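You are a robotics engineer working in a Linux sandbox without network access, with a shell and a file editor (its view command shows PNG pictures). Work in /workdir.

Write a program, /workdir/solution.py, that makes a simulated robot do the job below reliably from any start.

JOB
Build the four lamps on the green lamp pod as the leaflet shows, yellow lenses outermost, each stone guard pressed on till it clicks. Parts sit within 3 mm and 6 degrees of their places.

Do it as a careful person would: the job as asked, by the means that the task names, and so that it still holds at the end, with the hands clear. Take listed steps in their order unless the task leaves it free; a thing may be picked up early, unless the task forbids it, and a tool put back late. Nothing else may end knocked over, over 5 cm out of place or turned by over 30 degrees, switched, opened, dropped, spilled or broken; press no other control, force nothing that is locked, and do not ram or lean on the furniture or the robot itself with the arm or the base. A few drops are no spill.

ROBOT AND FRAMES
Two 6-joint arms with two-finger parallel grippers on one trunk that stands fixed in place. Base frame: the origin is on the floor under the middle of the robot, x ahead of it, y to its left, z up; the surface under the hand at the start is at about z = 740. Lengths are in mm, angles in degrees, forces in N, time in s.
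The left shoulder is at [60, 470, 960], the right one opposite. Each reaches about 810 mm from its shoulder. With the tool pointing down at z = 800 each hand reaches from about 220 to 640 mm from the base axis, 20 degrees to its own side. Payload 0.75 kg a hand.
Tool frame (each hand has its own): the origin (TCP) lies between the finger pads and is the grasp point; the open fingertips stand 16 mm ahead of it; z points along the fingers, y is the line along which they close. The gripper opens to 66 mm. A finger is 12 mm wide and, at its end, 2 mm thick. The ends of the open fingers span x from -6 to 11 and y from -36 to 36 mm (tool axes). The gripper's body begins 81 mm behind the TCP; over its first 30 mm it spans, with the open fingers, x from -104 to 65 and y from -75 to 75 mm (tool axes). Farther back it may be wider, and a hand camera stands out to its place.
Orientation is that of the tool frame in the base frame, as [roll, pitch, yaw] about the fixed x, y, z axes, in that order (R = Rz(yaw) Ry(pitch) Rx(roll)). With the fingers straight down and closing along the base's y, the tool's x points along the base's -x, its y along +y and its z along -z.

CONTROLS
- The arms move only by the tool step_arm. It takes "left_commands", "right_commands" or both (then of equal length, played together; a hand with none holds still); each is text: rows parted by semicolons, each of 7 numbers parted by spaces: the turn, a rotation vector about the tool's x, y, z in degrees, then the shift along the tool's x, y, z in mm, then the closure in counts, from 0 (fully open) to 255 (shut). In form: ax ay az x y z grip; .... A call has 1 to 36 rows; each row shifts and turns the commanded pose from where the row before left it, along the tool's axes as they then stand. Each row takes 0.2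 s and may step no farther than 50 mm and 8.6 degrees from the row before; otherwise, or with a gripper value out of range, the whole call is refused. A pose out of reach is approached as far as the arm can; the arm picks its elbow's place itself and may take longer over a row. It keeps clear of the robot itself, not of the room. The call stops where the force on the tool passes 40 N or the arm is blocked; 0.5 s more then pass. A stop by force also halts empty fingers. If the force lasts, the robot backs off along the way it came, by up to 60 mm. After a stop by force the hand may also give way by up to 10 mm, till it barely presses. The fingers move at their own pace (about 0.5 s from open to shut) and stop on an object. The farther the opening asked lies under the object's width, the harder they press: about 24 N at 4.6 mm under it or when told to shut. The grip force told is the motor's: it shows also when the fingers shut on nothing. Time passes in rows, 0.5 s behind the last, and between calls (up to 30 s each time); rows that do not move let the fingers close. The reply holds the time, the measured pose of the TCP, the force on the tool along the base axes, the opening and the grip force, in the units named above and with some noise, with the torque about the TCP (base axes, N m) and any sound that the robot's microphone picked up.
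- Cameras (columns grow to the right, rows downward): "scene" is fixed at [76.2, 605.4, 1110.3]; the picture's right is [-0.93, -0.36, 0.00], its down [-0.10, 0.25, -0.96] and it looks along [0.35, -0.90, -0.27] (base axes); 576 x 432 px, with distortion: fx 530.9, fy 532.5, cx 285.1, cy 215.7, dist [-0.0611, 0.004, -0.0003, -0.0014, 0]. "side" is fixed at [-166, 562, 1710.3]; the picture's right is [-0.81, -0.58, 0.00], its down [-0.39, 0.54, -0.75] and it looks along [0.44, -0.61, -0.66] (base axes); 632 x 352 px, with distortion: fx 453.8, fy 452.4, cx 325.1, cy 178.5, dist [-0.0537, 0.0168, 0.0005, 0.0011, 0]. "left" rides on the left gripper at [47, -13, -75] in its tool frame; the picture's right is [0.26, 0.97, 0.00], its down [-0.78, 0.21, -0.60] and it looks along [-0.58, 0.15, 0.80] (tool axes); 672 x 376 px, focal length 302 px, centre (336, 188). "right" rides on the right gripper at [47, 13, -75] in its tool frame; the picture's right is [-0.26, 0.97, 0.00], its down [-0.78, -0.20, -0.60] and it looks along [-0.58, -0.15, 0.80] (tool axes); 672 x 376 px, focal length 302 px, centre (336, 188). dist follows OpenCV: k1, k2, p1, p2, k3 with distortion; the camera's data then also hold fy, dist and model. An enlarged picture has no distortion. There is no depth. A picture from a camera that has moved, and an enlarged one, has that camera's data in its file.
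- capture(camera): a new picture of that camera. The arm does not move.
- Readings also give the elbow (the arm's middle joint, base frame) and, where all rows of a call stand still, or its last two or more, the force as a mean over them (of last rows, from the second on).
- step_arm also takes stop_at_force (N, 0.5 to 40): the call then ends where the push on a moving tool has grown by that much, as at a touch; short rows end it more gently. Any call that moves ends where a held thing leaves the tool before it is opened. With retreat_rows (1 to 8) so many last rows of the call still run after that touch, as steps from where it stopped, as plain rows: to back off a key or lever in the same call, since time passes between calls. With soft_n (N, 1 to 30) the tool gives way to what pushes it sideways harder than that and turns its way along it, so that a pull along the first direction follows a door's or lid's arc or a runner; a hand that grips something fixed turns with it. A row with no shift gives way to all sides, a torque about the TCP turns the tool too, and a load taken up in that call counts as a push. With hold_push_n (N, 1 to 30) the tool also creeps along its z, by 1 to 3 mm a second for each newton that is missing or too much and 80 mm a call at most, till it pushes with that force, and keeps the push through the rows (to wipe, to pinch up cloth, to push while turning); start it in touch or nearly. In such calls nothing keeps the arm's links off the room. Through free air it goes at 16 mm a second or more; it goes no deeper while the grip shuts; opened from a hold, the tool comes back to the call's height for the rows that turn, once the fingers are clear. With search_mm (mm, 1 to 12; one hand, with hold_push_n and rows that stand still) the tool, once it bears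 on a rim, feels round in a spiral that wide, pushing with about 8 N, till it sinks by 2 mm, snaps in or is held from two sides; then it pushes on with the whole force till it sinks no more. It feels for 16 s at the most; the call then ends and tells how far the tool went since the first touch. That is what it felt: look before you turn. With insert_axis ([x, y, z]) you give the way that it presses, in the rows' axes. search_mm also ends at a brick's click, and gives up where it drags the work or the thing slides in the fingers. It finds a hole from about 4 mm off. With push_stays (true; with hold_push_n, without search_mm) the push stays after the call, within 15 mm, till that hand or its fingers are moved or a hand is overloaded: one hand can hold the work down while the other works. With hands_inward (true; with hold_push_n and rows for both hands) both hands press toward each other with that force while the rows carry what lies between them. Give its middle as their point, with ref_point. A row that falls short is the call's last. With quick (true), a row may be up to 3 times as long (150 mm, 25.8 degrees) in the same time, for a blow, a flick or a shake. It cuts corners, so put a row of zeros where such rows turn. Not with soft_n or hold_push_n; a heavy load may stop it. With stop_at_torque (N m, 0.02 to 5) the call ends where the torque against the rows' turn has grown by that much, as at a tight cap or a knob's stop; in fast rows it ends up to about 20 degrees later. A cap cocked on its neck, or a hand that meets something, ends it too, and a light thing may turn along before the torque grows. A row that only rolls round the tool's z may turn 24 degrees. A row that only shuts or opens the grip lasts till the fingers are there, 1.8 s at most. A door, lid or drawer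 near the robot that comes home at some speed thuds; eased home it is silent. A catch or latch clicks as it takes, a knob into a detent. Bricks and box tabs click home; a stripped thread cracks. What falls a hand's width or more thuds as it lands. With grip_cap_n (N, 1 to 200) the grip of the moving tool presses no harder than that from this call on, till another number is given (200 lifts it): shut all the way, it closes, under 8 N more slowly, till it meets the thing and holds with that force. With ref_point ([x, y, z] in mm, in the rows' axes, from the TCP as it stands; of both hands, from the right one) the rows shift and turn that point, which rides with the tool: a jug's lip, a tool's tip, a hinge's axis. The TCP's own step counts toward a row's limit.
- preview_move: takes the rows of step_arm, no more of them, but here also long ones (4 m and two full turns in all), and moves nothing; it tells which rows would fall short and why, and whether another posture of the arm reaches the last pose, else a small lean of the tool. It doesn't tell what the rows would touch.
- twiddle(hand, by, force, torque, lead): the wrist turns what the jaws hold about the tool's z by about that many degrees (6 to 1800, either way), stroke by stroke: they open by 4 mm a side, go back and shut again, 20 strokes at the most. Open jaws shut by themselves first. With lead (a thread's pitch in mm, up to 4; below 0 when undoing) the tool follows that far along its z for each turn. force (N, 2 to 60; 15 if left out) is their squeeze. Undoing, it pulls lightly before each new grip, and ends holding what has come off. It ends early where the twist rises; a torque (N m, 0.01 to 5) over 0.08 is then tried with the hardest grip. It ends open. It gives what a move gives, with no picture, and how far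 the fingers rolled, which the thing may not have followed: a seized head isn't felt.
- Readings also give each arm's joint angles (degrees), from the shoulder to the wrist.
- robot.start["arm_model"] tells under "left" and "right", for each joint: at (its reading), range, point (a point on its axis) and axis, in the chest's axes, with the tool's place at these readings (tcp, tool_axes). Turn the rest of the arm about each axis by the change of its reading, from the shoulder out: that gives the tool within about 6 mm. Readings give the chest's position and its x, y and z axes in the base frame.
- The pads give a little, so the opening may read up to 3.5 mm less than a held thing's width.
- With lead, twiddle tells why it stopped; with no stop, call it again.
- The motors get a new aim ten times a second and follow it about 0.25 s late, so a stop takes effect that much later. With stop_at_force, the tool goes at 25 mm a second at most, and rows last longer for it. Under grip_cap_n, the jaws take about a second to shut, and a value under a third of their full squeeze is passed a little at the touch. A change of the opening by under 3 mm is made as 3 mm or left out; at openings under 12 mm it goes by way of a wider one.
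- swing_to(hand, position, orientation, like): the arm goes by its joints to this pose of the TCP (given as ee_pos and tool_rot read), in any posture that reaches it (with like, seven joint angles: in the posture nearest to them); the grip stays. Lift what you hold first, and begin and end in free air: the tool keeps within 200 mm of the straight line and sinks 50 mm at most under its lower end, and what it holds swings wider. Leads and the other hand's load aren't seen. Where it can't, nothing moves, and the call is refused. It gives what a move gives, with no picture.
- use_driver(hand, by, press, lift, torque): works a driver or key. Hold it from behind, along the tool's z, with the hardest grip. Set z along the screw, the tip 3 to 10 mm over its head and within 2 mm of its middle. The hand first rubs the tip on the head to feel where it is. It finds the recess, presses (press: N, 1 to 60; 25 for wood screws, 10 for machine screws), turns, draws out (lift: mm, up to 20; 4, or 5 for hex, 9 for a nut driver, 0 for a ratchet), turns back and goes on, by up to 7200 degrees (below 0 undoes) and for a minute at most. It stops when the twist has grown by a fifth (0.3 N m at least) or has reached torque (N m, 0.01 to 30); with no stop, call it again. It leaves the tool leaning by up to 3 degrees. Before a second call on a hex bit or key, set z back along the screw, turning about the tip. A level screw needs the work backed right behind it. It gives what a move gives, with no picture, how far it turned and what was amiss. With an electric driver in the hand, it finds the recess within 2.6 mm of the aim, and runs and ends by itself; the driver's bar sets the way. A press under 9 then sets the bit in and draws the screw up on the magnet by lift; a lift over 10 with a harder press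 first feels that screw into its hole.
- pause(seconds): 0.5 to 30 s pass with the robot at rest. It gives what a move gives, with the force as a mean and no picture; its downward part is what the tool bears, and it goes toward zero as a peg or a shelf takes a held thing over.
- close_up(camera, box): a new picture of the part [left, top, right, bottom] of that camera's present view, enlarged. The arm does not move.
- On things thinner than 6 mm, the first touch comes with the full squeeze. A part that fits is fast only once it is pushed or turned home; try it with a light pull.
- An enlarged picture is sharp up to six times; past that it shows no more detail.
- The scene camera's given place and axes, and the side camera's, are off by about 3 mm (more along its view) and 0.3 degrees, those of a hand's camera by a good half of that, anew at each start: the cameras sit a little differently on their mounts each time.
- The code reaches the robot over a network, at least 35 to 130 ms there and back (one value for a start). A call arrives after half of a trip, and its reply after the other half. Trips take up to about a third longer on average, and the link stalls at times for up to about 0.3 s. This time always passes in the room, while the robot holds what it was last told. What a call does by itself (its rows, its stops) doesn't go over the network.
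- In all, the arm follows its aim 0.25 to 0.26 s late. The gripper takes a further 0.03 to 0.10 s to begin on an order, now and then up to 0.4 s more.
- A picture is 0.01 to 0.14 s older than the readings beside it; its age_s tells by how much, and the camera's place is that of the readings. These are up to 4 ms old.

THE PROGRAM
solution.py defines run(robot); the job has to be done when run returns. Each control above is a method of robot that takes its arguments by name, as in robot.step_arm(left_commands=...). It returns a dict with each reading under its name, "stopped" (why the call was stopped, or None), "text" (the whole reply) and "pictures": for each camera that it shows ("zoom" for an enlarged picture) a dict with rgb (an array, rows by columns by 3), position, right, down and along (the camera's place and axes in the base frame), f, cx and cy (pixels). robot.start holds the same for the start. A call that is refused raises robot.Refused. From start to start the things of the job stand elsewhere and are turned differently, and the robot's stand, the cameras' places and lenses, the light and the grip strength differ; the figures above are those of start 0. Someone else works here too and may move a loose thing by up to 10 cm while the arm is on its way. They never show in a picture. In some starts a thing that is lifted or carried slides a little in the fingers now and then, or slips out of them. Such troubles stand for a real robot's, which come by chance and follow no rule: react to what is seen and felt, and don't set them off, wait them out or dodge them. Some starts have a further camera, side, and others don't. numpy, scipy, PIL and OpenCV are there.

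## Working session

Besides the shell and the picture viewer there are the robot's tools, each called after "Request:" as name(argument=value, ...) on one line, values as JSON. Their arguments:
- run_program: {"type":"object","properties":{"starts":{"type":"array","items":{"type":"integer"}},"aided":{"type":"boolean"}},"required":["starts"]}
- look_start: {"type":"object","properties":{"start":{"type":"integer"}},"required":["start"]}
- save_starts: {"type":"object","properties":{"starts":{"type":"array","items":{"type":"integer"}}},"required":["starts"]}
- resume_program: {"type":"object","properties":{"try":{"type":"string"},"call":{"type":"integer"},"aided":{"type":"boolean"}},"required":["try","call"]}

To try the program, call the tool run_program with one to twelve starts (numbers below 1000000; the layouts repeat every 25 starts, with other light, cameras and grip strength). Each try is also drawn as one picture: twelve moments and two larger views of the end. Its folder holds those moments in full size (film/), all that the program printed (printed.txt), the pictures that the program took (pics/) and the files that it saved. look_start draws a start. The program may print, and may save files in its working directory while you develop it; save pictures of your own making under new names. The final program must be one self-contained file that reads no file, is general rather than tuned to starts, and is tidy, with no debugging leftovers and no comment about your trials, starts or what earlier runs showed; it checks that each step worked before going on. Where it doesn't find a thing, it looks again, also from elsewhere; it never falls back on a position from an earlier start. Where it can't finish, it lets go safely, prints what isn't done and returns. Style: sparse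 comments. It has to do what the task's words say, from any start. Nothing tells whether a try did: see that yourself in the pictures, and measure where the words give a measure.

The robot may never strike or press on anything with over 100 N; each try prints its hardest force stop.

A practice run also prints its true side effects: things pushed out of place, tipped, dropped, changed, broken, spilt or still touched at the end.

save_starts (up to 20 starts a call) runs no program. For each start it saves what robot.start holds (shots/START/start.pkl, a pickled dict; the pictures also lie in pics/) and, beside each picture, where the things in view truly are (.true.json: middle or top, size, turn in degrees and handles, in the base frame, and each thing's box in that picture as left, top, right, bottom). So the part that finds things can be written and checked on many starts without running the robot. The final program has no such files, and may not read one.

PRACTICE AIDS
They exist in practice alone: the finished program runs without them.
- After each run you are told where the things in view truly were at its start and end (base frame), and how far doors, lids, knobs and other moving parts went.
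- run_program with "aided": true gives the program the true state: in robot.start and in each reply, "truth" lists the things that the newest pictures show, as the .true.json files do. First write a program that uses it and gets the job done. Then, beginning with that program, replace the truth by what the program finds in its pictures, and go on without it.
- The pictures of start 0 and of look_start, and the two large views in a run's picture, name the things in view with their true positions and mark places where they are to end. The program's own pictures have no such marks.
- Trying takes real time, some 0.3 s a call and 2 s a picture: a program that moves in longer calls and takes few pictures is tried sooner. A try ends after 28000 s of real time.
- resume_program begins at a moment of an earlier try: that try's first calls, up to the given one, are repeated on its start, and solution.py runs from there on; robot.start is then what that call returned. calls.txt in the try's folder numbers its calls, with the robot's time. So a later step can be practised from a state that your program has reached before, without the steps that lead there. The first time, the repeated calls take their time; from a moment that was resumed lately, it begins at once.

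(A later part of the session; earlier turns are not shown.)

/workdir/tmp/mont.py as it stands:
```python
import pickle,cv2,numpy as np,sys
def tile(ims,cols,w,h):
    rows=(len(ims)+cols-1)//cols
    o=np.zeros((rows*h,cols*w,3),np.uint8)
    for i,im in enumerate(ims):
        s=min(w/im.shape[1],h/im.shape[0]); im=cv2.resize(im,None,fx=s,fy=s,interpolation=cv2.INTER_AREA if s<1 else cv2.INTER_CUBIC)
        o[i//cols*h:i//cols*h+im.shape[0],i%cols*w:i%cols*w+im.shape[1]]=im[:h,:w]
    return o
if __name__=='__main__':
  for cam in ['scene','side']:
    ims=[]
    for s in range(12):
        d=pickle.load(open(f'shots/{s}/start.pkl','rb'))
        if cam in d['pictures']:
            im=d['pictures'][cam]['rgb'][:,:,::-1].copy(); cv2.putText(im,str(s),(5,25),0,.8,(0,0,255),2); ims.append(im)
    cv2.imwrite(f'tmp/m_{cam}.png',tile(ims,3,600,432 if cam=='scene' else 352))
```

View /workdir/tmp/m_scene.png

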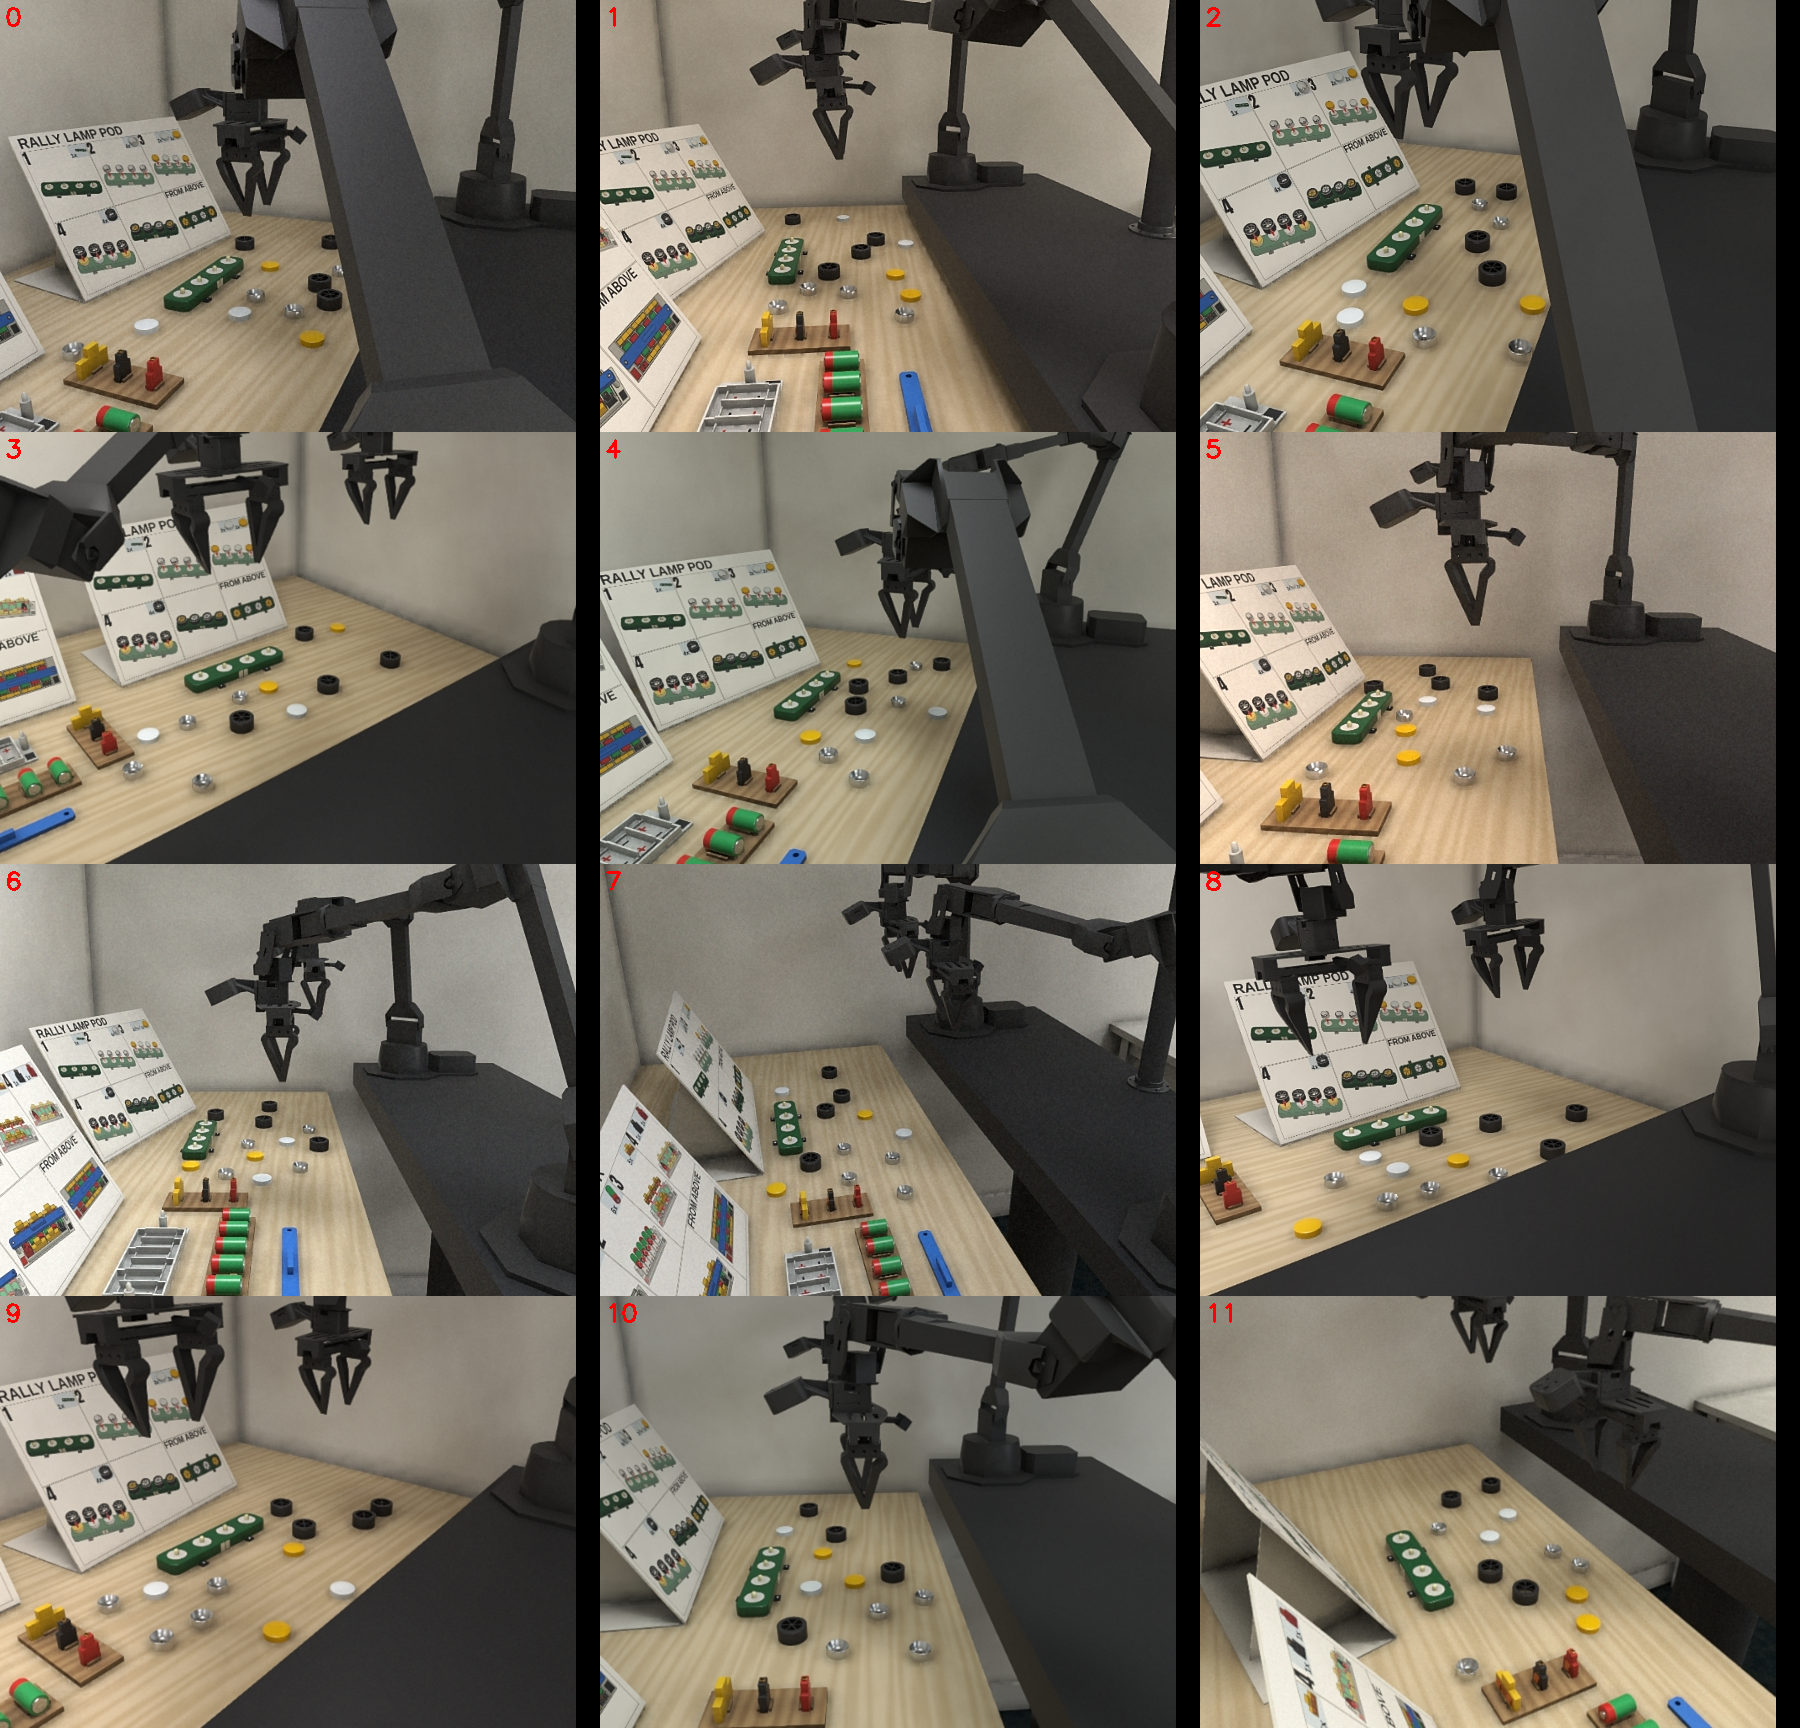

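View /workdir/tmp/m_side.png

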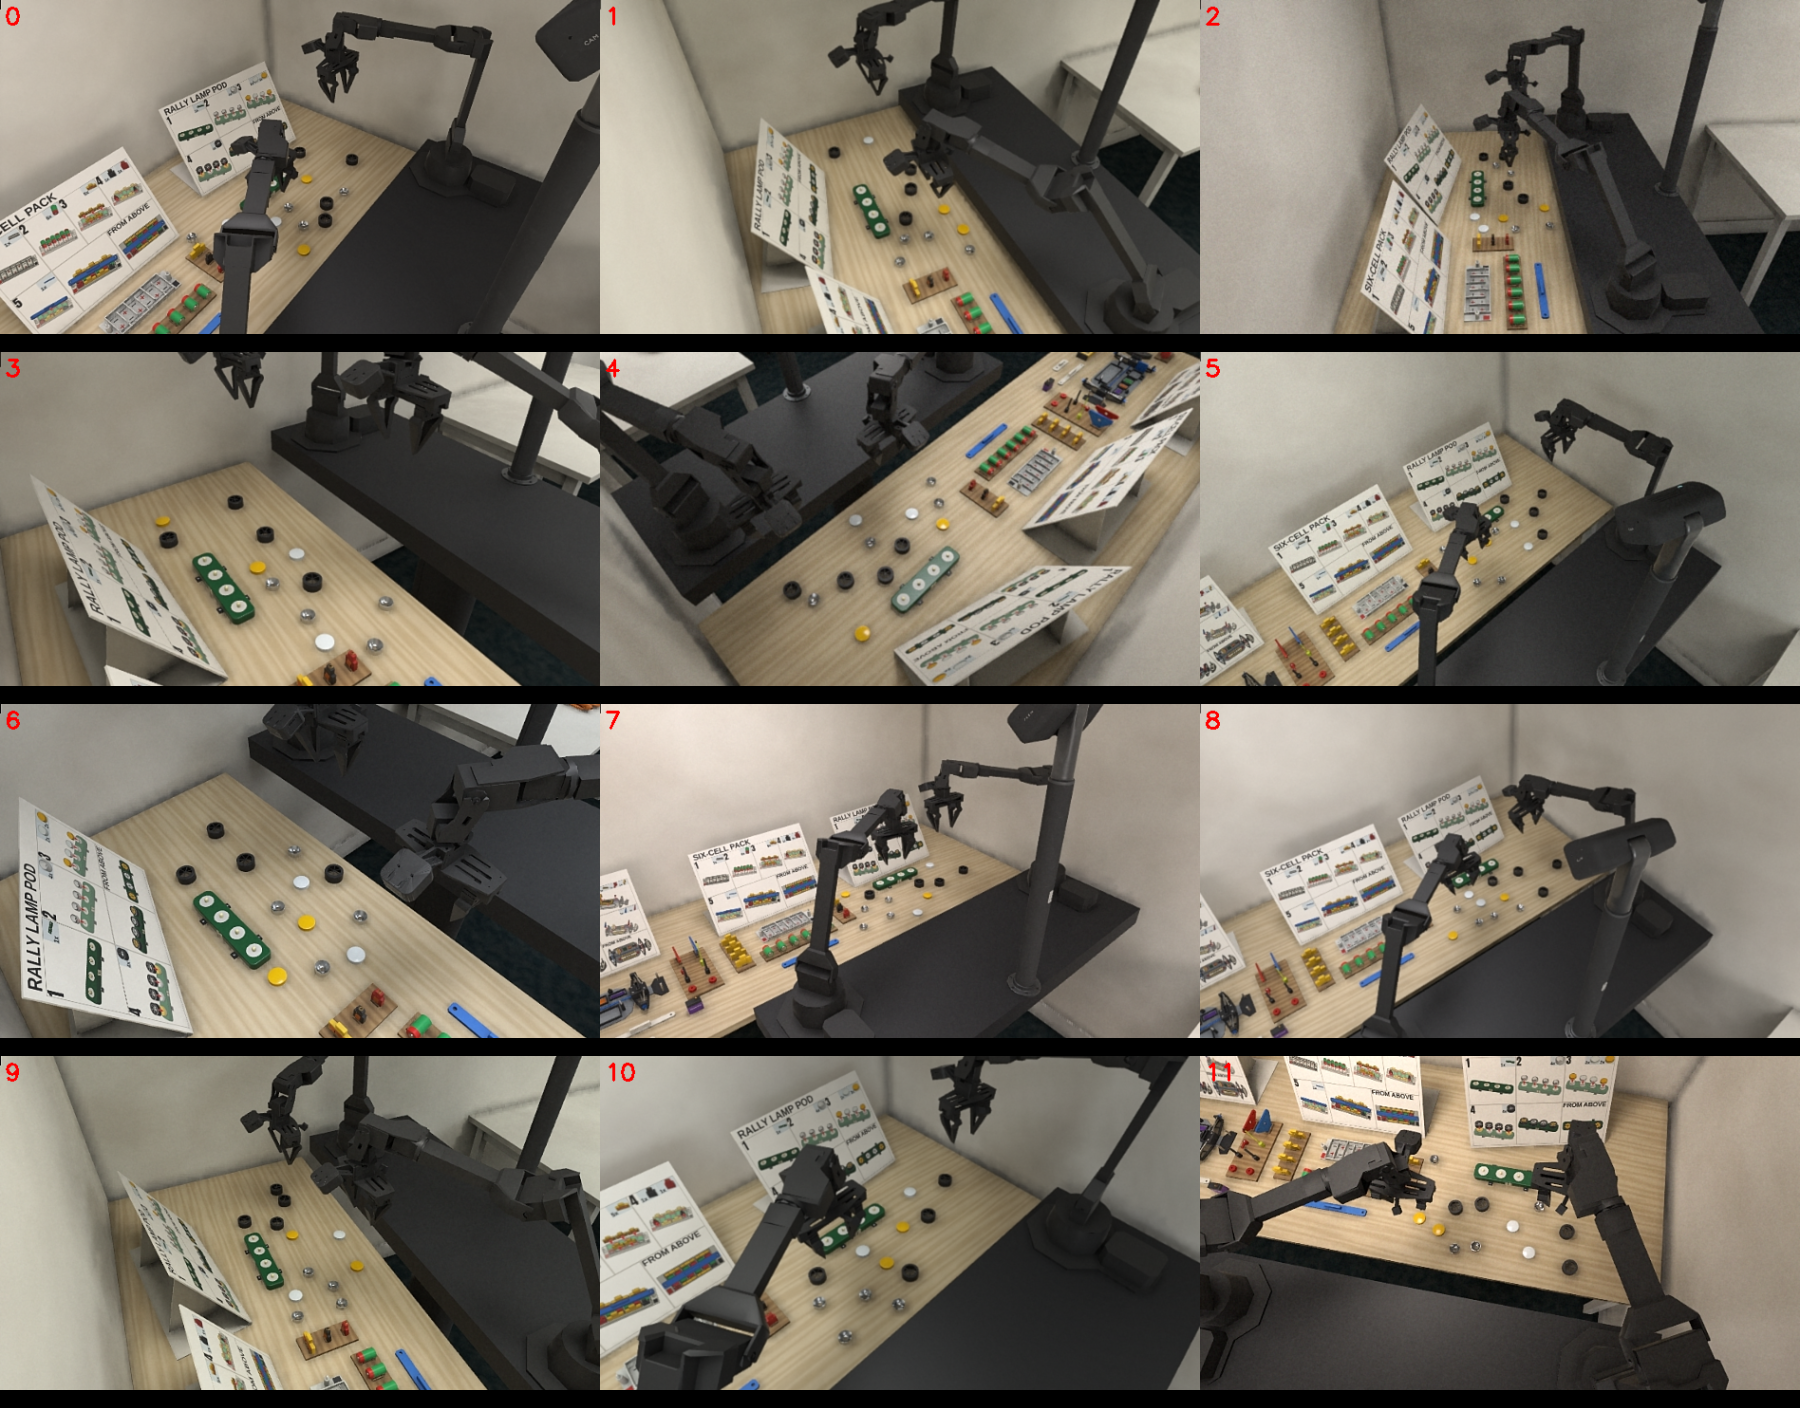

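```bash
cd /workdir; cat > tmp/lay.py <<'E'
import json,glob,pickle
for s in range(25):
    T={}
    for f in glob.glob(f'shots/{s}/pics/*.true.json'):
        for t in json.load(open(f))['things']:
            T[(t['name'],tuple(t['centre']))]=t
    d=pickle.load(open(f'shots/{s}/start.pkl','rb'))
    print(s,list(d['pictures']),d['left_ee_pos'],d['right_ee_pos'],d['chest position'])
    by={}
    for (n,c),t in sorted(T.items()): by.setdefault(n,[]).append(c if 'pod' not in n else (c,t['size'],t['yaw']))
    for n,c in by.items():
        print('    ',n,' '.join(str(tuple(int(v) for v in x)) if 'pod' not in n else str(x) for x in c))
E
python3 tmp/lay.py | head -120
```

```text
0 ['scene', 'right', 'left', 'side'] [351.6, -6.1, 949.2] [375.4, -331.7, 1074.6] [0.1, 0.0, 960.1]
     black terminal (463, 145, 767)
     cell link (509, 145, 766)
     red terminal (417, 145, 767)
     reflector (312, -298, 746) (334, -108, 746) (414, -141, 746) (566, 116, 746)
     stone guard (292, -161, 750) (328, -222, 750) (374, -447, 750) (544, -373, 750)
     terminal board (462, 145, 746)
     white lamp lens (410, -74, 746) (520, 15, 746)
     yellow lamp lens (281, -38, 746) (446, -280, 746)
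1 ['scene', 'right', 'left', 'side'] [352.3, 20.4, 994.0] [369.2, -337.6, 1070.9] [0.1, -0.1, 960.2]
     black terminal (413, 145, 767)
     cell link (459, 145, 766)
     red terminal (367, 145, 767)
     reflector (260, 93, 746) (344, 1, 746) (413, -17, 746) (457, 48, 746)
     stone guard (279, -269, 750) (316, -188, 750) (380, -85, 750) (487, -457, 750)
     terminal board (412, 145, 746)
     white lamp lens (214, -244, 746) (354, -473, 746)
     yellow lamp lens (240, 20, 746) (256, -72, 746)
2 ['scene', 'right', 'left', 'side'] [351.0, 36.5, 1014.7] [303.1, -182.3, 1080.7] [0.1, 0.0, 960.2]
     black terminal (413, 145, 767)
     cell link (459, 145, 766)
     red terminal (367, 145, 767)
     reflector (214, 69, 746) (330, -256, 746) (334, 81, 746) (390, -318, 746)
     stone guard (295, -85, 750) (346, -171, 750) (356, -386, 750) (442, -384, 750)
     terminal board (412, 145, 746)
     white lamp lens (444, 70, 746) (475, 6, 746)
     yellow lamp lens (222, -32, 746) (373, 18, 746)
3 ['scene', 'right', 'left', 'side'] [288.6, 22.4, 1080.1] [389.5, -347.4, 1061.7] [-0.0, -0.0, 960.4]
     black terminal (513, 145, 767)
     green cell (455, 227, 759)
     lamp pod ((565.0, -160.0, 755.0), [216.0, 70.0, 30.0], -90.0)
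     red terminal (467, 145, 767)
     reflector (314, 70, 746) (403, 137, 746) (462, 9, 746) (473, -106, 746)
     stone guard (397, -425, 750) (402, -257, 750) (403, -60, 750) (602, -371, 750)
     white lamp lens (377, -159, 746) (472, 77, 746)
     yellow lamp lens (473, -170, 746) (587, -459, 746)
4 ['scene', 'right', 'left', 'side'] [283.5, -47.6, 948.7] [285.1, -367.0, 984.9] [-0.4, 0.0, 960.2]
     black terminal (463, 145, 767)
     lamp pod ((515.0, -160.0, 755.0), [216.0, 70.0, 30.0], -90.0)
     red terminal (417, 145, 767)
     reflector (313, 82, 746) (336, -185, 746) (357, -390, 746) (382, 39, 746)
     stone guard (300, -413, 750) (374, -303, 750) (406, -134, 750) (436, -224, 750)
     terminal board (462, 145, 746)
     white lamp lens (254, -165, 746) (351, -41, 746)
     yellow lamp lens (436, -6, 746) (503, -363, 746)
5 ['scene', 'right', 'left', 'side'] [347.5, 58.0, 978.0] [404.2, -401.5, 1081.5] [-0.2, -0.0, 960.2]
     black terminal (513, 145, 767)
     green cell (455, 227, 759)
     red terminal (467, 145, 767)
     reflector (307, -26, 746) (362, 46, 746) (495, -168, 746) (569, 45, 746)
     stone guard (351, -292, 750) (458, -353, 750) (507, -454, 750) (597, -314, 750)
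     terminal board (512, 145, 746)
     white lamp lens (349, -210, 746) (468, -251, 746)
     yellow lamp lens (451, -7, 746) (478, -106, 746)
6 ['scene', 'right', 'left', 'side'] [388.0, 152.8, 973.6] [322.5, -143.8, 1035.3] [-0.0, -0.0, 959.9]
     black terminal (513, 145, 767)
     green cell (455, 227, 759) (455, 269, 759)
     red terminal (467, 145, 767)
     reflector (323, -239, 746) (351, -3, 746) (460, -135, 746) (491, 31, 746)
     stone guard (308, -123, 750) (421, -424, 750) (431, -285, 750) (554, -343, 750)
     white lamp lens (376, -156, 746) (423, 53, 746)
     yellow lamp lens (441, -67, 746) (564, -13, 746)
7 ['scene', 'right', 'left', 'side'] [283.0, 57.6, 1045.0] [308.4, -172.8, 1078.4] [0.1, -0.0, 960.1]
     black terminal (513, 145, 767)
     green cell (455, 227, 759)
     red terminal (467, 145, 767)
     reflector (371, 15, 746) (377, 131, 746) (460, -42, 746) (467, 64, 746)
     stone guard (426, -280, 750) (435, -429, 750) (474, -211, 750) (531, -3, 750)
     terminal board (512, 145, 746)
     white lamp lens (325, -76, 746) (565, -352, 746)
     yellow lamp lens (388, -181, 746) (601, 65, 746)
8 ['scene', 'right', 'left', 'side'] [351.6, 30.6, 987.1] [442.1, -326.2, 1003.6] [0.1, 0.0, 959.8]
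     black terminal (513, 145, 767)
     lamp pod ((565.0, -160.0, 755.0), [216.0, 70.0, 30.0], -90.0)
     red terminal (467, 145, 767)
     reflector (311, -192, 746) (339, -90, 746) (350, -26, 746) (451, 5, 746)
     stone guard (317, -314, 750) (401, -463, 750) (467, -305, 750) (486, -188, 750)
     terminal board (512, 145, 746)
     white lamp lens (424, -87, 746) (487, -73, 746)
     yellow lamp lens (359, 83, 746) (392, -178, 746)
9 ['scene', 'right', 'left', 'side'] [348.4, 59.7, 1029.6] [383.7, -308.7, 977.9] [0.1, 0.3, 960.1]
     black terminal (463, 145, 767)
     lamp pod ((515.0, -160.0, 755.0), [216.0, 70.0, 30.0], -90.0)
     red terminal (417, 145, 767)
     reflector (377, 5, 746) (384, 67, 746) (417, -66, 746) (501, 59, 746)
     stone guard (363, -384, 750) (365, -453, 750) (425, -288, 750) (513, -336, 750)
     terminal board (462, 145, 746)
     white lamp lens (272, -169, 746) (480, -6, 746)
     yellow lamp lens (285, -36, 746) (400, -225, 746)
10 ['scene', 'right', 'left', 'side'] [352.0, -6.5, 949.0] [382.1, -430.6, 989.3] [-0.0, 0.0, 960.1]
     black terminal (463, 145, 767)
     cell link (509, 145, 766)
     red terminal (417, 145, 767)
     reflector (254, -85, 746) (277, 52, 746) (327, -48, 746) (384, 41, 746)
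     stone guard (298, -166, 750) (401, -338, 750) (449, 0, 750) (468, -486, 750)
     terminal board (462, 145, 746)
     white lamp lens (434, -130, 746) (509, -376, 746)
     yellow lamp lens (363, -148, 746) (423, -262, 746)
11 ['scene', 'right', 'left', 'side'] [350.1, 37.2, 973.3] [376.7, -308.4, 1057.5] [0.1, 0.2, 959.9]
     black terminal (513, 145, 767)
     green cell (455, 227, 759)
     red terminal (467, 145, 767)
     reflector (315, -47, 746) (333, -104, 746) (485, -262, 746) (582, 80, 746)
     stone guard (320, -373, 750) (421, -352, 750) (437, -22, 750) (461, -96, 750)
     terminal board (512, 145, 746)
     white lamp lens (343, -255, 746) (412, -197, 746)
     yellow lamp lens (363, 12, 746) (387, 76, 746)
12 ['scene', 'right', 'left', 'side'] [287.1, 37.8, 1077.4] [355.3, -304.1, 1002.5] [0.2, -0.0, 960.0]
     lamp pod ((665.0, -160.0, 755.0), [216.0, 70.0, 30.0], -90.0)
     red terminal (567, 145, 767)
     reflector (434, 77, 746) (468, -116, 746) (473, -249, 746) (520, -178, 746)
     stone guard (397, -221, 750) (469, -365, 750) (561, -351, 750) (583, -87, 750)
     white lamp lens (467, -59, 746) (577, -239, 746)
     yellow lamp lens (604, 41, 746) (650, -336, 746)
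13 ['scene', 'right', 'left', 'side'] [346.6, 64.5, 971.3] [343.5, -317.5, 1082.6] [0.1, 0.2, 960.0]
     black terminal (513, 145, 767)
     green cell (455, 227, 759)
     red terminal (467, 145, 767)
     reflector (376, 21, 746) (395, -127, 746) (402, 115, 746) (474, 21, 746)
     stone guard (370, -472, 750) (412, -338, 750) (464, -69, 750) (555, -471, 750)
```

```bash
cd /workdir; cat > tmp/lay2.py <<'E'
import json,glob,pickle,numpy as np,cv2
W=380;H=260
out=np.full((H*5,W*5,3),255,np.uint8)
for s in range(25):
    T={}
    for f in glob.glob(f'shots/{s}/pics/*.true.json'):
        for t in json.load(open(f))['things']:
            T[(t['name'],tuple(t['centre']))]=t
    ox,oy=s%5*W,s//5*H
    def P(x,y): return (int(ox+(250-y)*.45),int(oy+(740-x)*.45))
    cv2.rectangle(out,(ox,oy),(ox+W,oy+H),(0,0,0)); cv2.putText(out,str(s),(ox+4,oy+18),0,.6,(0,0,255),2)
    px=None;pts=[]
    for (n,c),t in T.items():
        if n=='red terminal': px=c[0]+98
    for (n,c),t in T.items():
        if n=='lamp pod': print(s,'pod',c,t['yaw'],px); px=c[0]
        col={'reflector':(128,128,128),'stone guard':(0,0,0),'white lamp lens':(255,200,200),'yellow lamp lens':(0,200,255)}.get(n)
        if col: cv2.circle(out,P(c[0],c[1]),int(t['size'][0]*.225),col,-1); pts.append((c[0],c[1],t['size'][0]/2))
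    if px:
        cv2.rectangle(out,P(px-25,-268),P(px+25,-52),(0,128,0),-1)
        cv2.rectangle(out,P(px-121,115),P(px+15,175),(0,70,140),1)
    p=np.array(pts); D=np.linalg.norm(p[:,None,:2]-p[None,:,:2],axis=2)-p[:,None,2]-p[None,:,2]+np.eye(len(p))*999
    print(s,len(p),px,'mingap',D.min().round(),'x',p[:,0].min(),p[:,0].max(),'y',p[:,1].min(),p[:,1].max(),'reachR',np.hypot(p[:,0]-60,p[:,1]+470).max().round(),np.hypot(p[:,0]-60,p[:,1]+470).min().round())
    for r in (500,600,700): cv2.ellipse(out[oy:oy+H,ox:ox+W],(P(60,-470)[0]-ox,P(60,-470)[1]-oy),(int(r*.45),)*2,0,0,360,(0,0,255),1)
    for r in (600,700): cv2.ellipse(out[oy:oy+H,ox:ox+W],(P(60,470)[0]-ox,P(60,470)[1]-oy),(int(r*.45),)*2,0,0,360,(255,0,0),1)
cv2.imwrite('tmp/lay.png',out)
E
python3 tmp/lay2.py
cat > solution.py <<'E'
import numpy as np, pickle
def run(robot):
    print(robot.start.keys())
    print([m for m in dir(robot) if not m.startswith('_')])
    for t in robot.start.get('truth', []): print(t)
    r = robot.close_up(camera='scene', box=[0, 120, 240, 300])
    print(r['text']); print({k:{a:b for a,b in v.items() if a!='rgb'} for k,v in r['pictures'].items()})
    r = robot.close_up(camera='scene', box=[0, 50, 130, 150])
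    r = robot.close_up(camera='scene', box=[50, 60, 180, 160])
    r = robot.close_up(camera='scene', box=[0, 160, 130, 260])
    r = robot.close_up(camera='scene', box=[90, 130, 220, 230])
    r = robot.close_up(camera='scene', box=[150, 190, 260, 280])
    r = robot.close_up(camera='scene', box=[200, 240, 340, 350])
    r = robot.preview_move(right_commands='0 0 0 -200 0 300 0; 0 0 0 0 100 0 0; 0 0 0 0 100 0 0; 0 0 0 0 100 0 0; 0 0 0 0 100 0 0')
    print(r)
    r = robot.step_arm(right_commands='0 0 0 0 0 30 0;0 0 0 0 0 30 0')
    print({k:v for k,v in r.items() if k!='pictures'}, list(r['pictures']))
E
```

```text
0 12 515.0 mingap 29.0 x 281.0 566.0 y -447.0 116.0 reachR 774.0 305.0
1 12 465.0 mingap 31.0 x 214.0 487.0 y -473.0 93.0 reachR 653.0 273.0
2 12 465.0 mingap 36.0 x 214.0 475.0 y -386.0 81.0 reachR 663.0 308.0
3 pod (565.0, -160.0, 755.0) -90.0 565.0
3 12 565.0 mingap 32.0 x 314.0 602.0 y -459.0 137.0 reachR 697.0 340.0
4 pod (515.0, -160.0, 755.0) -90.0 515.0
4 12 515.0 mingap 25.0 x 254.0 503.0 y -413.0 82.0 reachR 607.0 247.0
5 12 565.0 mingap 32.0 x 307.0 597.0 y -454.0 46.0 reachR 724.0 341.0
6 12 565.0 mingap 37.0 x 308.0 564.0 y -424.0 53.0 reachR 680.0 350.0
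7 12 565.0 mingap 42.0 x 325.0 601.0 y -429.0 131.0 reachR 761.0 377.0
8 pod (565.0, -160.0, 755.0) -90.0 565.0
8 12 565.0 mingap 30.0 x 311.0 487.0 y -463.0 83.0 reachR 629.0 301.0
9 pod (515.0, -160.0, 755.0) -90.0 515.0
9 12 515.0 mingap 27.0 x 272.0 513.0 y -453.0 67.0 reachR 689.0 305.0
10 12 515.0 mingap 29.0 x 254.0 509.0 y -486.0 52.0 reachR 610.0 366.0
11 12 565.0 mingap 30.0 x 315.0 582.0 y -373.0 80.0 reachR 758.0 278.0
12 pod (665.0, -160.0, 755.0) -90.0 665.0
12 12 665.0 mingap 25.0 x 397.0 650.0 y -365.0 77.0 reachR 746.0 419.0
13 12 565.0 mingap 43.0 x 311.0 555.0 y -472.0 115.0 reachR 678.0 310.0
14 12 515.0 mingap 36.0 x 283.0 565.0 y -477.0 124.0 reachR 706.0 293.0
15 12 515.0 mingap 26.0 x 286.0 534.0 y -392.0 83.0 reachR 625.0 274.0
16 12 465.0 mingap 38.0 x 196.0 500.0 y -504.0 63.0 reachR 667.0 275.0
17 12 465.0 mingap 21.0 x 225.0 503.0 y -519.0 56.0 reachR 646.0 308.0
18 12 465.0 mingap 21.0 x 219.0 543.0 y -453.0 47.0 reachR 610.0 211.0
19 12 565.0 mingap 42.0 x 316.0 599.0 y -388.0 106.0 reachR 693.0 293.0
20 12 565.0 mingap 40.0 x 333.0 551.0 y -396.0 79.0 reachR 709.0 305.0
21 12 515.0 mingap 35.0 x 289.0 563.0 y -404.0 55.0 reachR 706.0 282.0
22 12 565.0 mingap 35.0 x 303.0 581.0 y -462.0 50.0 reachR 705.0 338.0
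23 12 515.0 mingap 28.0 x 283.0 550.0 y -399.0 40.0 reachR 705.0 274.0
24 12 515.0 mingap 33.0 x 288.0 540.0 y -434.0 55.0 reachR 672.0 252.0
```

View /workdir/tmp/lay.png

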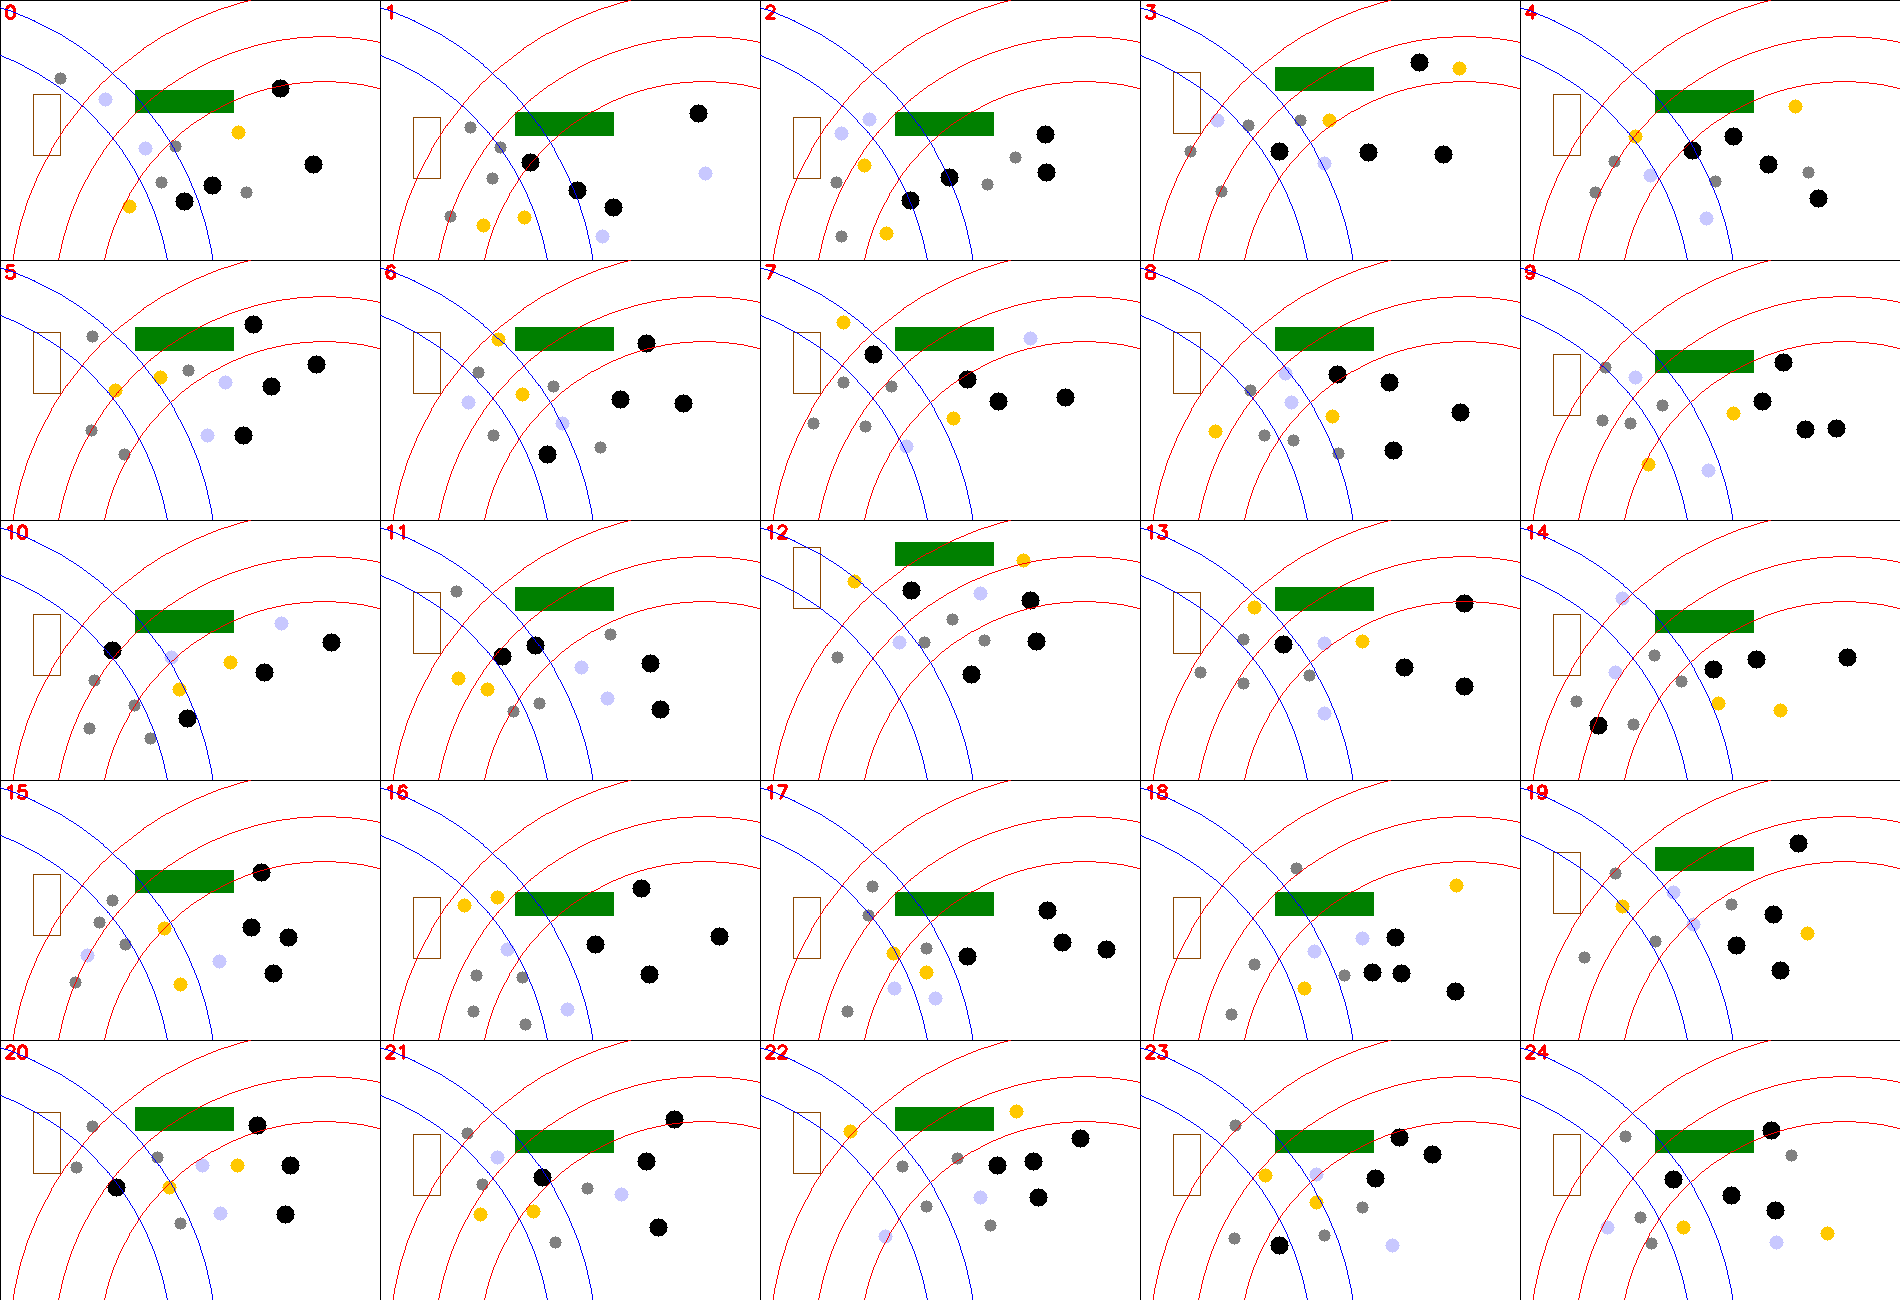

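Request:
run_program(starts=[2], aided=true)

```text
start 2: the program ran to its end; ended at 2 s after 9 calls; force stops 0; side effects: none; picture: runs/004_start2/film.png
truly, at the start (base frame, mm): reflector middle [334.0, 81.0, 746.0], turned 88.0 degrees; yellow lamp lens middle [222.0, -32.0, 746.0], turned 25.0 degrees; reflector middle [390.0, -318.0, 746.0], turned 174.0 degrees; white lamp lens middle [475.0, 6.0, 746.0], turned -86.0 degrees; reflector middle [214.0, 69.0, 746.0], turned -83.0 degrees; white lamp lens middle [444.0, 70.0, 746.0], turned 138.0 degrees; reflector middle [330.0, -256.0, 746.0], turned 159.0 degrees; yellow lamp lens middle [373.0, 18.0, 746.0], turned -97.0 degrees; stone guard middle [442.0, -384.0, 750.0], turned -13.0 degrees; stone guard middle [295.0, -85.0, 750.0], turned 147.0 degrees; stone guard middle [346.0, -171.0, 750.0], turned -12.0 degrees; stone guard middle [356.0, -386.0, 750.0], turned -75.0 degrees; red terminal middle [367.0, 145.0, 767.0], turned -90.0 degrees; black terminal middle [413.0, 145.0, 767.0], turned -90.0 degrees; cell link middle [459.0, 145.0, 766.0], turned -90.0 degrees; terminal board middle [412.0, 145.0, 746.0], turned -90.0 degrees
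truly, at the end (base frame, mm): reflector middle [334.0, 81.0, 746.0], turned 88.0 degrees; yellow lamp lens middle [222.0, -32.0, 746.0], turned 25.0 degrees; reflector middle [390.0, -318.0, 746.0], turned 174.0 degrees; white lamp lens middle [475.0, 6.0, 746.0], turned -86.0 degrees; reflector middle [214.0, 69.0, 746.0], turned -83.0 degrees; white lamp lens middle [444.0, 70.0, 746.0], turned 138.0 degrees; reflector middle [330.0, -256.0, 746.0], turned 159.0 degrees; yellow lamp lens middle [373.0, 18.0, 746.0], turned -97.0 degrees; stone guard middle [442.0, -384.0, 750.0], turned -13.0 degrees; stone guard middle [295.0, -85.0, 750.0], turned 147.0 degrees; stone guard middle [346.0, -171.0, 750.0], turned -12.0 degrees; stone guard middle [356.0, -386.0, 750.0], turned -75.0 degrees; red terminal middle [367.0, 145.0, 767.0], turned -90.0 degrees; black terminal middle [413.0, 145.0, 767.0], turned -90.0 degrees; cell link middle [459.0, 145.0, 766.0], turned -90.0 degrees; terminal board middle [412.0, 145.0, 746.0], turned -90.0 degrees
.6], 'right_elbow': [113.1, -408.0, 1255.1], "right joints allow a turn about the tool's z of": [120.0, -220.0], 'chest position': [0.1, 0.0, 960.2], 'chest axes': [[1.0, 0.0, 0.0], [0.0, 1.0, 0.0], [0.0, 0.0, 1.0]], 'truth': [{'name': 'reflector', 'centre': [334.0, 81.0, 746.0], 'size': [30.0, 30.0, 13.0], 'yaw': 88.0, 'tilt': 0, 'foot_top_z': [740.0, 753.0]}, {'name': 'yellow lamp lens', 'centre': [222.0, -32.0, 746.0], 'size': [35.0, 35.0, 11.0], 'yaw': 25.0, 'tilt': 0, 'foot_top_z': [740.0, 751.0]}, {'name': 'reflector', 'centre': [390.0, -318.0, 746.0], 'size': [30.0, 30.0, 13.0], 'yaw': 174.0, 'tilt': 0, 'foot_top_z': [740.0, 753.0]}, {'name': 'white lamp lens', 'centre': [475.0, 6.0, 746.0], 'size': [35.0, 35.0, 11.0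], 'yaw': -86.0, 'tilt': 0, 'foot_top_z': [740.0, 751.0]}, {'name': 'reflector', 'centre': [214.0, 69.0, 746.0], 'size': [30.0, 30.0, 13.0], 'yaw': -83.0, 'tilt': 0, 'foot_top_z': [740.0, 753.0]}, {'name': 'white lamp lens', 'centre': [444.0, 70.0, 746.0], 'size': [35.0, 35.0, 11.0], 'yaw': 138.0, 'tilt': 0, 'foot_top_z': [740.0, 751.0]}, {'name': 'reflector', 'centre': [330.0, -256.0, 746.0], 'size': [30.0, 30.0, 13.0], 'yaw': 159.0, 'tilt': 0, 'foot_top_z': [740.0, 753.0]}, {'name': 'yellow lamp lens', 'centre': [373.0, 18.0, 746.0], 'size': [35.0, 35.0, 11.0], 'yaw': -97.0, 'tilt': 0, 'foot_top_z': [740.0, 751.0]}, {'name': 'stone guard', 'centre': [442.0, -384.0, 750.0], 'size': [42.0, 42.0, 21.0], 'yaw': -13.0, 'tilt': 0, 'foot_top_z': [740.0, 761.0]}, {'name': 'stone guard', 'centre': [295.0, -85.0, 750.0], 'size': [42.0, 42.0, 21.0], 'yaw': 147.0, 'tilt': 0, 'foot_top_z': [740.0, 761.0]}, {'name': 'stone guard', 'centre': [346.0, -171.0, 750.0], 'size': [42.0, 42.0, 21.0], 'yaw': -12.0, 'tilt': 0, 'foot_top_z': [740.0, 761.0]}, {'name': 'stone guard', 'centre': [356.0, -386.0, 750.0], 'size': [42.0, 42.0, 21.0], 'yaw': -75.0, 'tilt': 0, 'foot_top_z': [740.0, 761.0]}, {'name': 'red terminal', 'centre': [367.0, 145.0, 767.0], 'size': [23.0, 11.0, 38.0], 'yaw': -90.0, 'tilt': 0, 'foot_top_z': [748.0, 786.0]}, {'name': 'black terminal', 'centre': [413.0, 145.0, 767.0], 'size': [23.0, 11.0, 38.0], 'yaw': -90.0, 'tilt': 0, 'foot_top_z': [748.0, 786.0]}, {'name': 'cell link', 'centre': [459.0, 145.0, 766.0], 'size': [50.0, 11.0, 36.0], 'yaw': -90.0, 'tilt': 0, 'foot_top_z': [748.0, 784.0]}, {'name': 'terminal board', 'centre': [412.0, 145.0, 746.0], 'size': [60.0, 136.0, 12.0], 'yaw': -90.0, 'tilt': 0, 'foot_top_z': [740.0, 752.0]}]} []
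```

```bash
cd /workdir; ls -R runs/004_start2; cut -c1-1500 runs/004_start2/printed.txt | grep -v "^{'name"; cat runs/004_start2/calls.txt; python3 - <<'E'
import sys,glob,cv2
sys.path.insert(0,'tmp')
from mont import tile
fs=sorted(glob.glob('runs/004_start2/pics/*zoom*.png'))
ims=[cv2.imread(f) for f in fs]
print([i.shape for i in ims])
cv2.imwrite('tmp/a.png',tile(ims[1:],3,640,500))
E
```

```text
runs/004_start2:
calls.txt
film
film.png
pics
printed.txt
solution.py

runs/004_start2/film:
00_0s.png
01_0s.png
02_0s.png
03_0s.png
04_0s.png
05_0s.png
06_2s.png
07_2s.png
08_2s.png
09_2s.png
10_2s.png
11_2s.png

runs/004_start2/pics:
000_left.json
000_left.png
000_right.json
000_right.png
000_scene.json
000_scene.png
000_side.json
000_side.png
001_zoom.json
001_zoom.png
002_zoom.json
002_zoom.png
003_zoom.json
003_zoom.png
004_zoom.json
004_zoom.png
005_zoom.json
005_zoom.png
006_zoom.json
006_zoom.png
007_zoom.json
007_zoom.png
dict_keys(['stopped', 'text', 'time', 'left_ee_pos', 'left_tool_rot', 'left_force', 'left_wrist_torque', 'left_width', 'left_grasp_force', 'left_joint angles', 'left_elbow', 'right_ee_pos', 'right_tool_rot', 'right_force', 'right_wrist_torque', 'right_width', 'right_grasp_force', 'right_joint angles', 'right_elbow', 'chest position', 'chest axes', 'truth', 'pictures', 'arm_model'])
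['Refused', 'start']
2.36 times; it has an f, cx and cy of its own
{'zoom': {'position': array([  96.6,  589. , 1185.3]), 'right': array([-0.9539, -0.3   ,  0.    ]), 'down': array([-0.1312,  0.4173, -0.8992]), 'along': array([ 0.2698, -0.8578, -0.4375]), 'f': 1300.2, 'cx': 682.2, 'cy': 231.1, 'age_s': 0.081}}
{'stopped': None, 'text': 'right hand would fall short: row 3, 4, 5 (row 3: joint 2 at its end (1 is at the shoulder); short by 79.0 mm and 0.0 degrees; no clear posture reaches the last pose from here)', 'right hand would fall short': 'row 3, 4, 5 (row 3: joint 2 at its end (1 is at the shoulder); short by 79.0 mm and 0.0 degrees; no clear posture reaches the last pose from here)', 'truth': [{'name': 'reflector', 'centre': [334.0, 81.0, 746.0], 'size': [30.0, 30.0, 13.0], 'yaw': 88.0, 'tilt': 0, 'foot_top_z': [740.0, 753.0]}, {'name': 'yellow lamp lens', 'centre': [222.0, -32.0, 746.0], 'size': [35.0, 35.0, 11.0], 'yaw': 25.0, 'tilt': 0, 'foot_top_z': [740.0, 751.0]}, {'name': 'reflector', 'centre': [390.0, -318.0, 746.0], 'size': [30.0, 30.0, 13.0], 'yaw': 174.0, 'tilt': 0, 'foot_top_z': [740.0, 753.0]}, {'name': 'white lamp lens', 'centre': [475.0, 6.0, 746.0], 'size': [35.0, 35.0, 11.0], 'yaw': -86.0, 'tilt': 0, 'foot_top_z': [740.0, 751.0]}, {'name': 'reflector', 'centre': [214.0, 69.0, 746.0], 'size': [30.0, 30.0, 13.0], 'yaw': -83.0, 'tilt': 0, 'foot_top_z': [740.0, 753.0]}, {'name': 'white lamp lens', 'centre': [444.0, 70.0, 746.0], 'size': [35.0, 35.0, 11.0], 'yaw': 138.0, 'tilt': 0, 'foot_top_z': [740.0, 751.0]}, {'name': 'reflector', 'centre': [330.0, -256.0, 746.0], 'size': [30.0, 30.0, 13.0], 'yaw': 159.0, 'tilt': 0, 'foot_top_z': [740.0, 753.0]}, {'name': 'yellow lamp lens', 'centre': [373.0, 18.0, 746.0], 'size': [35.0, 35.0, 11.0], 'yaw': -97.0, 'tilt':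 0, 'fo
{'stopped': None, 'text': "time: 1.8\nleft_ee_pos: [350.9, 36.6, 1014.3]\nleft_tool_rot: [178.8, -0.8, 179.6]\nleft_force: [-2.5, 4.3, -2.2]\nleft_wrist_torque: [-0.03, 0.0, 0.0]\nleft_width: 66.0\nleft_grasp_force: 0.1\nleft_joint angles: [56.1, 38.1, 0.0, 41.4, 0.1, 101.9, 55.7]\nleft_elbow: [189.1, 276.9, 1158.9]\nright_ee_pos: [303.7, -183.3, 1023.8]\nright_tool_rot: [-179.1, -0.6, -179.9]\nright_force: [3.5, 3.8, 2.6]\nright_wrist_torque: [0.01, 0.08, 0.02]\nright_width: 66.0\nright_grasp_force: 0.1\nright_joint angles: [49.7, 4.3, 0.0, 91.6, -0.1, 85.2, 49.6]\nright_elbow: [113.1, -408.0, 1255.1]\nright joints allow a turn about the tool's z of: [120.0, -220.0]\nchest position: [0.1, 0.0, 960.2]\nchest axes: [[1.0, 0.0, 0.0], [0.0, 1.0, 0.0], [0.0, 0.0, 1.0]]", 'time': 1.8, 'left_ee_pos': [350.9, 36.6, 1014.3], 'left_tool_rot': [178.8, -0.8, 179.6], 'left_force': [-2.5, 4.3, -2.2], 'left_wrist_torque': [-0.03, 0.0, 0.0], 'left_width': 66.0, 'left_grasp_force': 0.1, 'left_joint angles': [56.1, 38.1, 0.0, 41.4, 0.1, 101.9, 55.7], 'left_elbow': [189.1, 276.9, 1158.9], 'right_ee_pos': [303.7, -183.3, 1023.8], 'right_tool_rot': [-179.1, -0.6, -179.9], 'right_force': [3.5, 3.8, 2.6], 'right_wrist_torque': [0.01, 0.08, 0.02], 'right_width': 66.0, 'right_grasp_force': 0.1, 'right_joint angles': [49.7, 4.3, 0.0, 91.6, -0.1, 85.2, 49.6], 'right_elbow': [113.1, -408.0, 1255.1], "right joints allow a turn about the tool's z of": [120.0, -220.0], 'chest position': [0.1, 0.0, 960.2],
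1 0.1 s close_up
2 0.2 s close_up
3 0.3 s close_up
4 0.4 s close_up
5 0.5 s close_up
6 0.6 s close_up
7 0.7 s close_up
8 0.8 s preview_move
9 1.8 s step_arm
[(435, 576, 3), (435, 576, 3), (435, 576, 3), (435, 576, 3), (435, 576, 3), (435, 576, 3), (435, 576, 3)]
```

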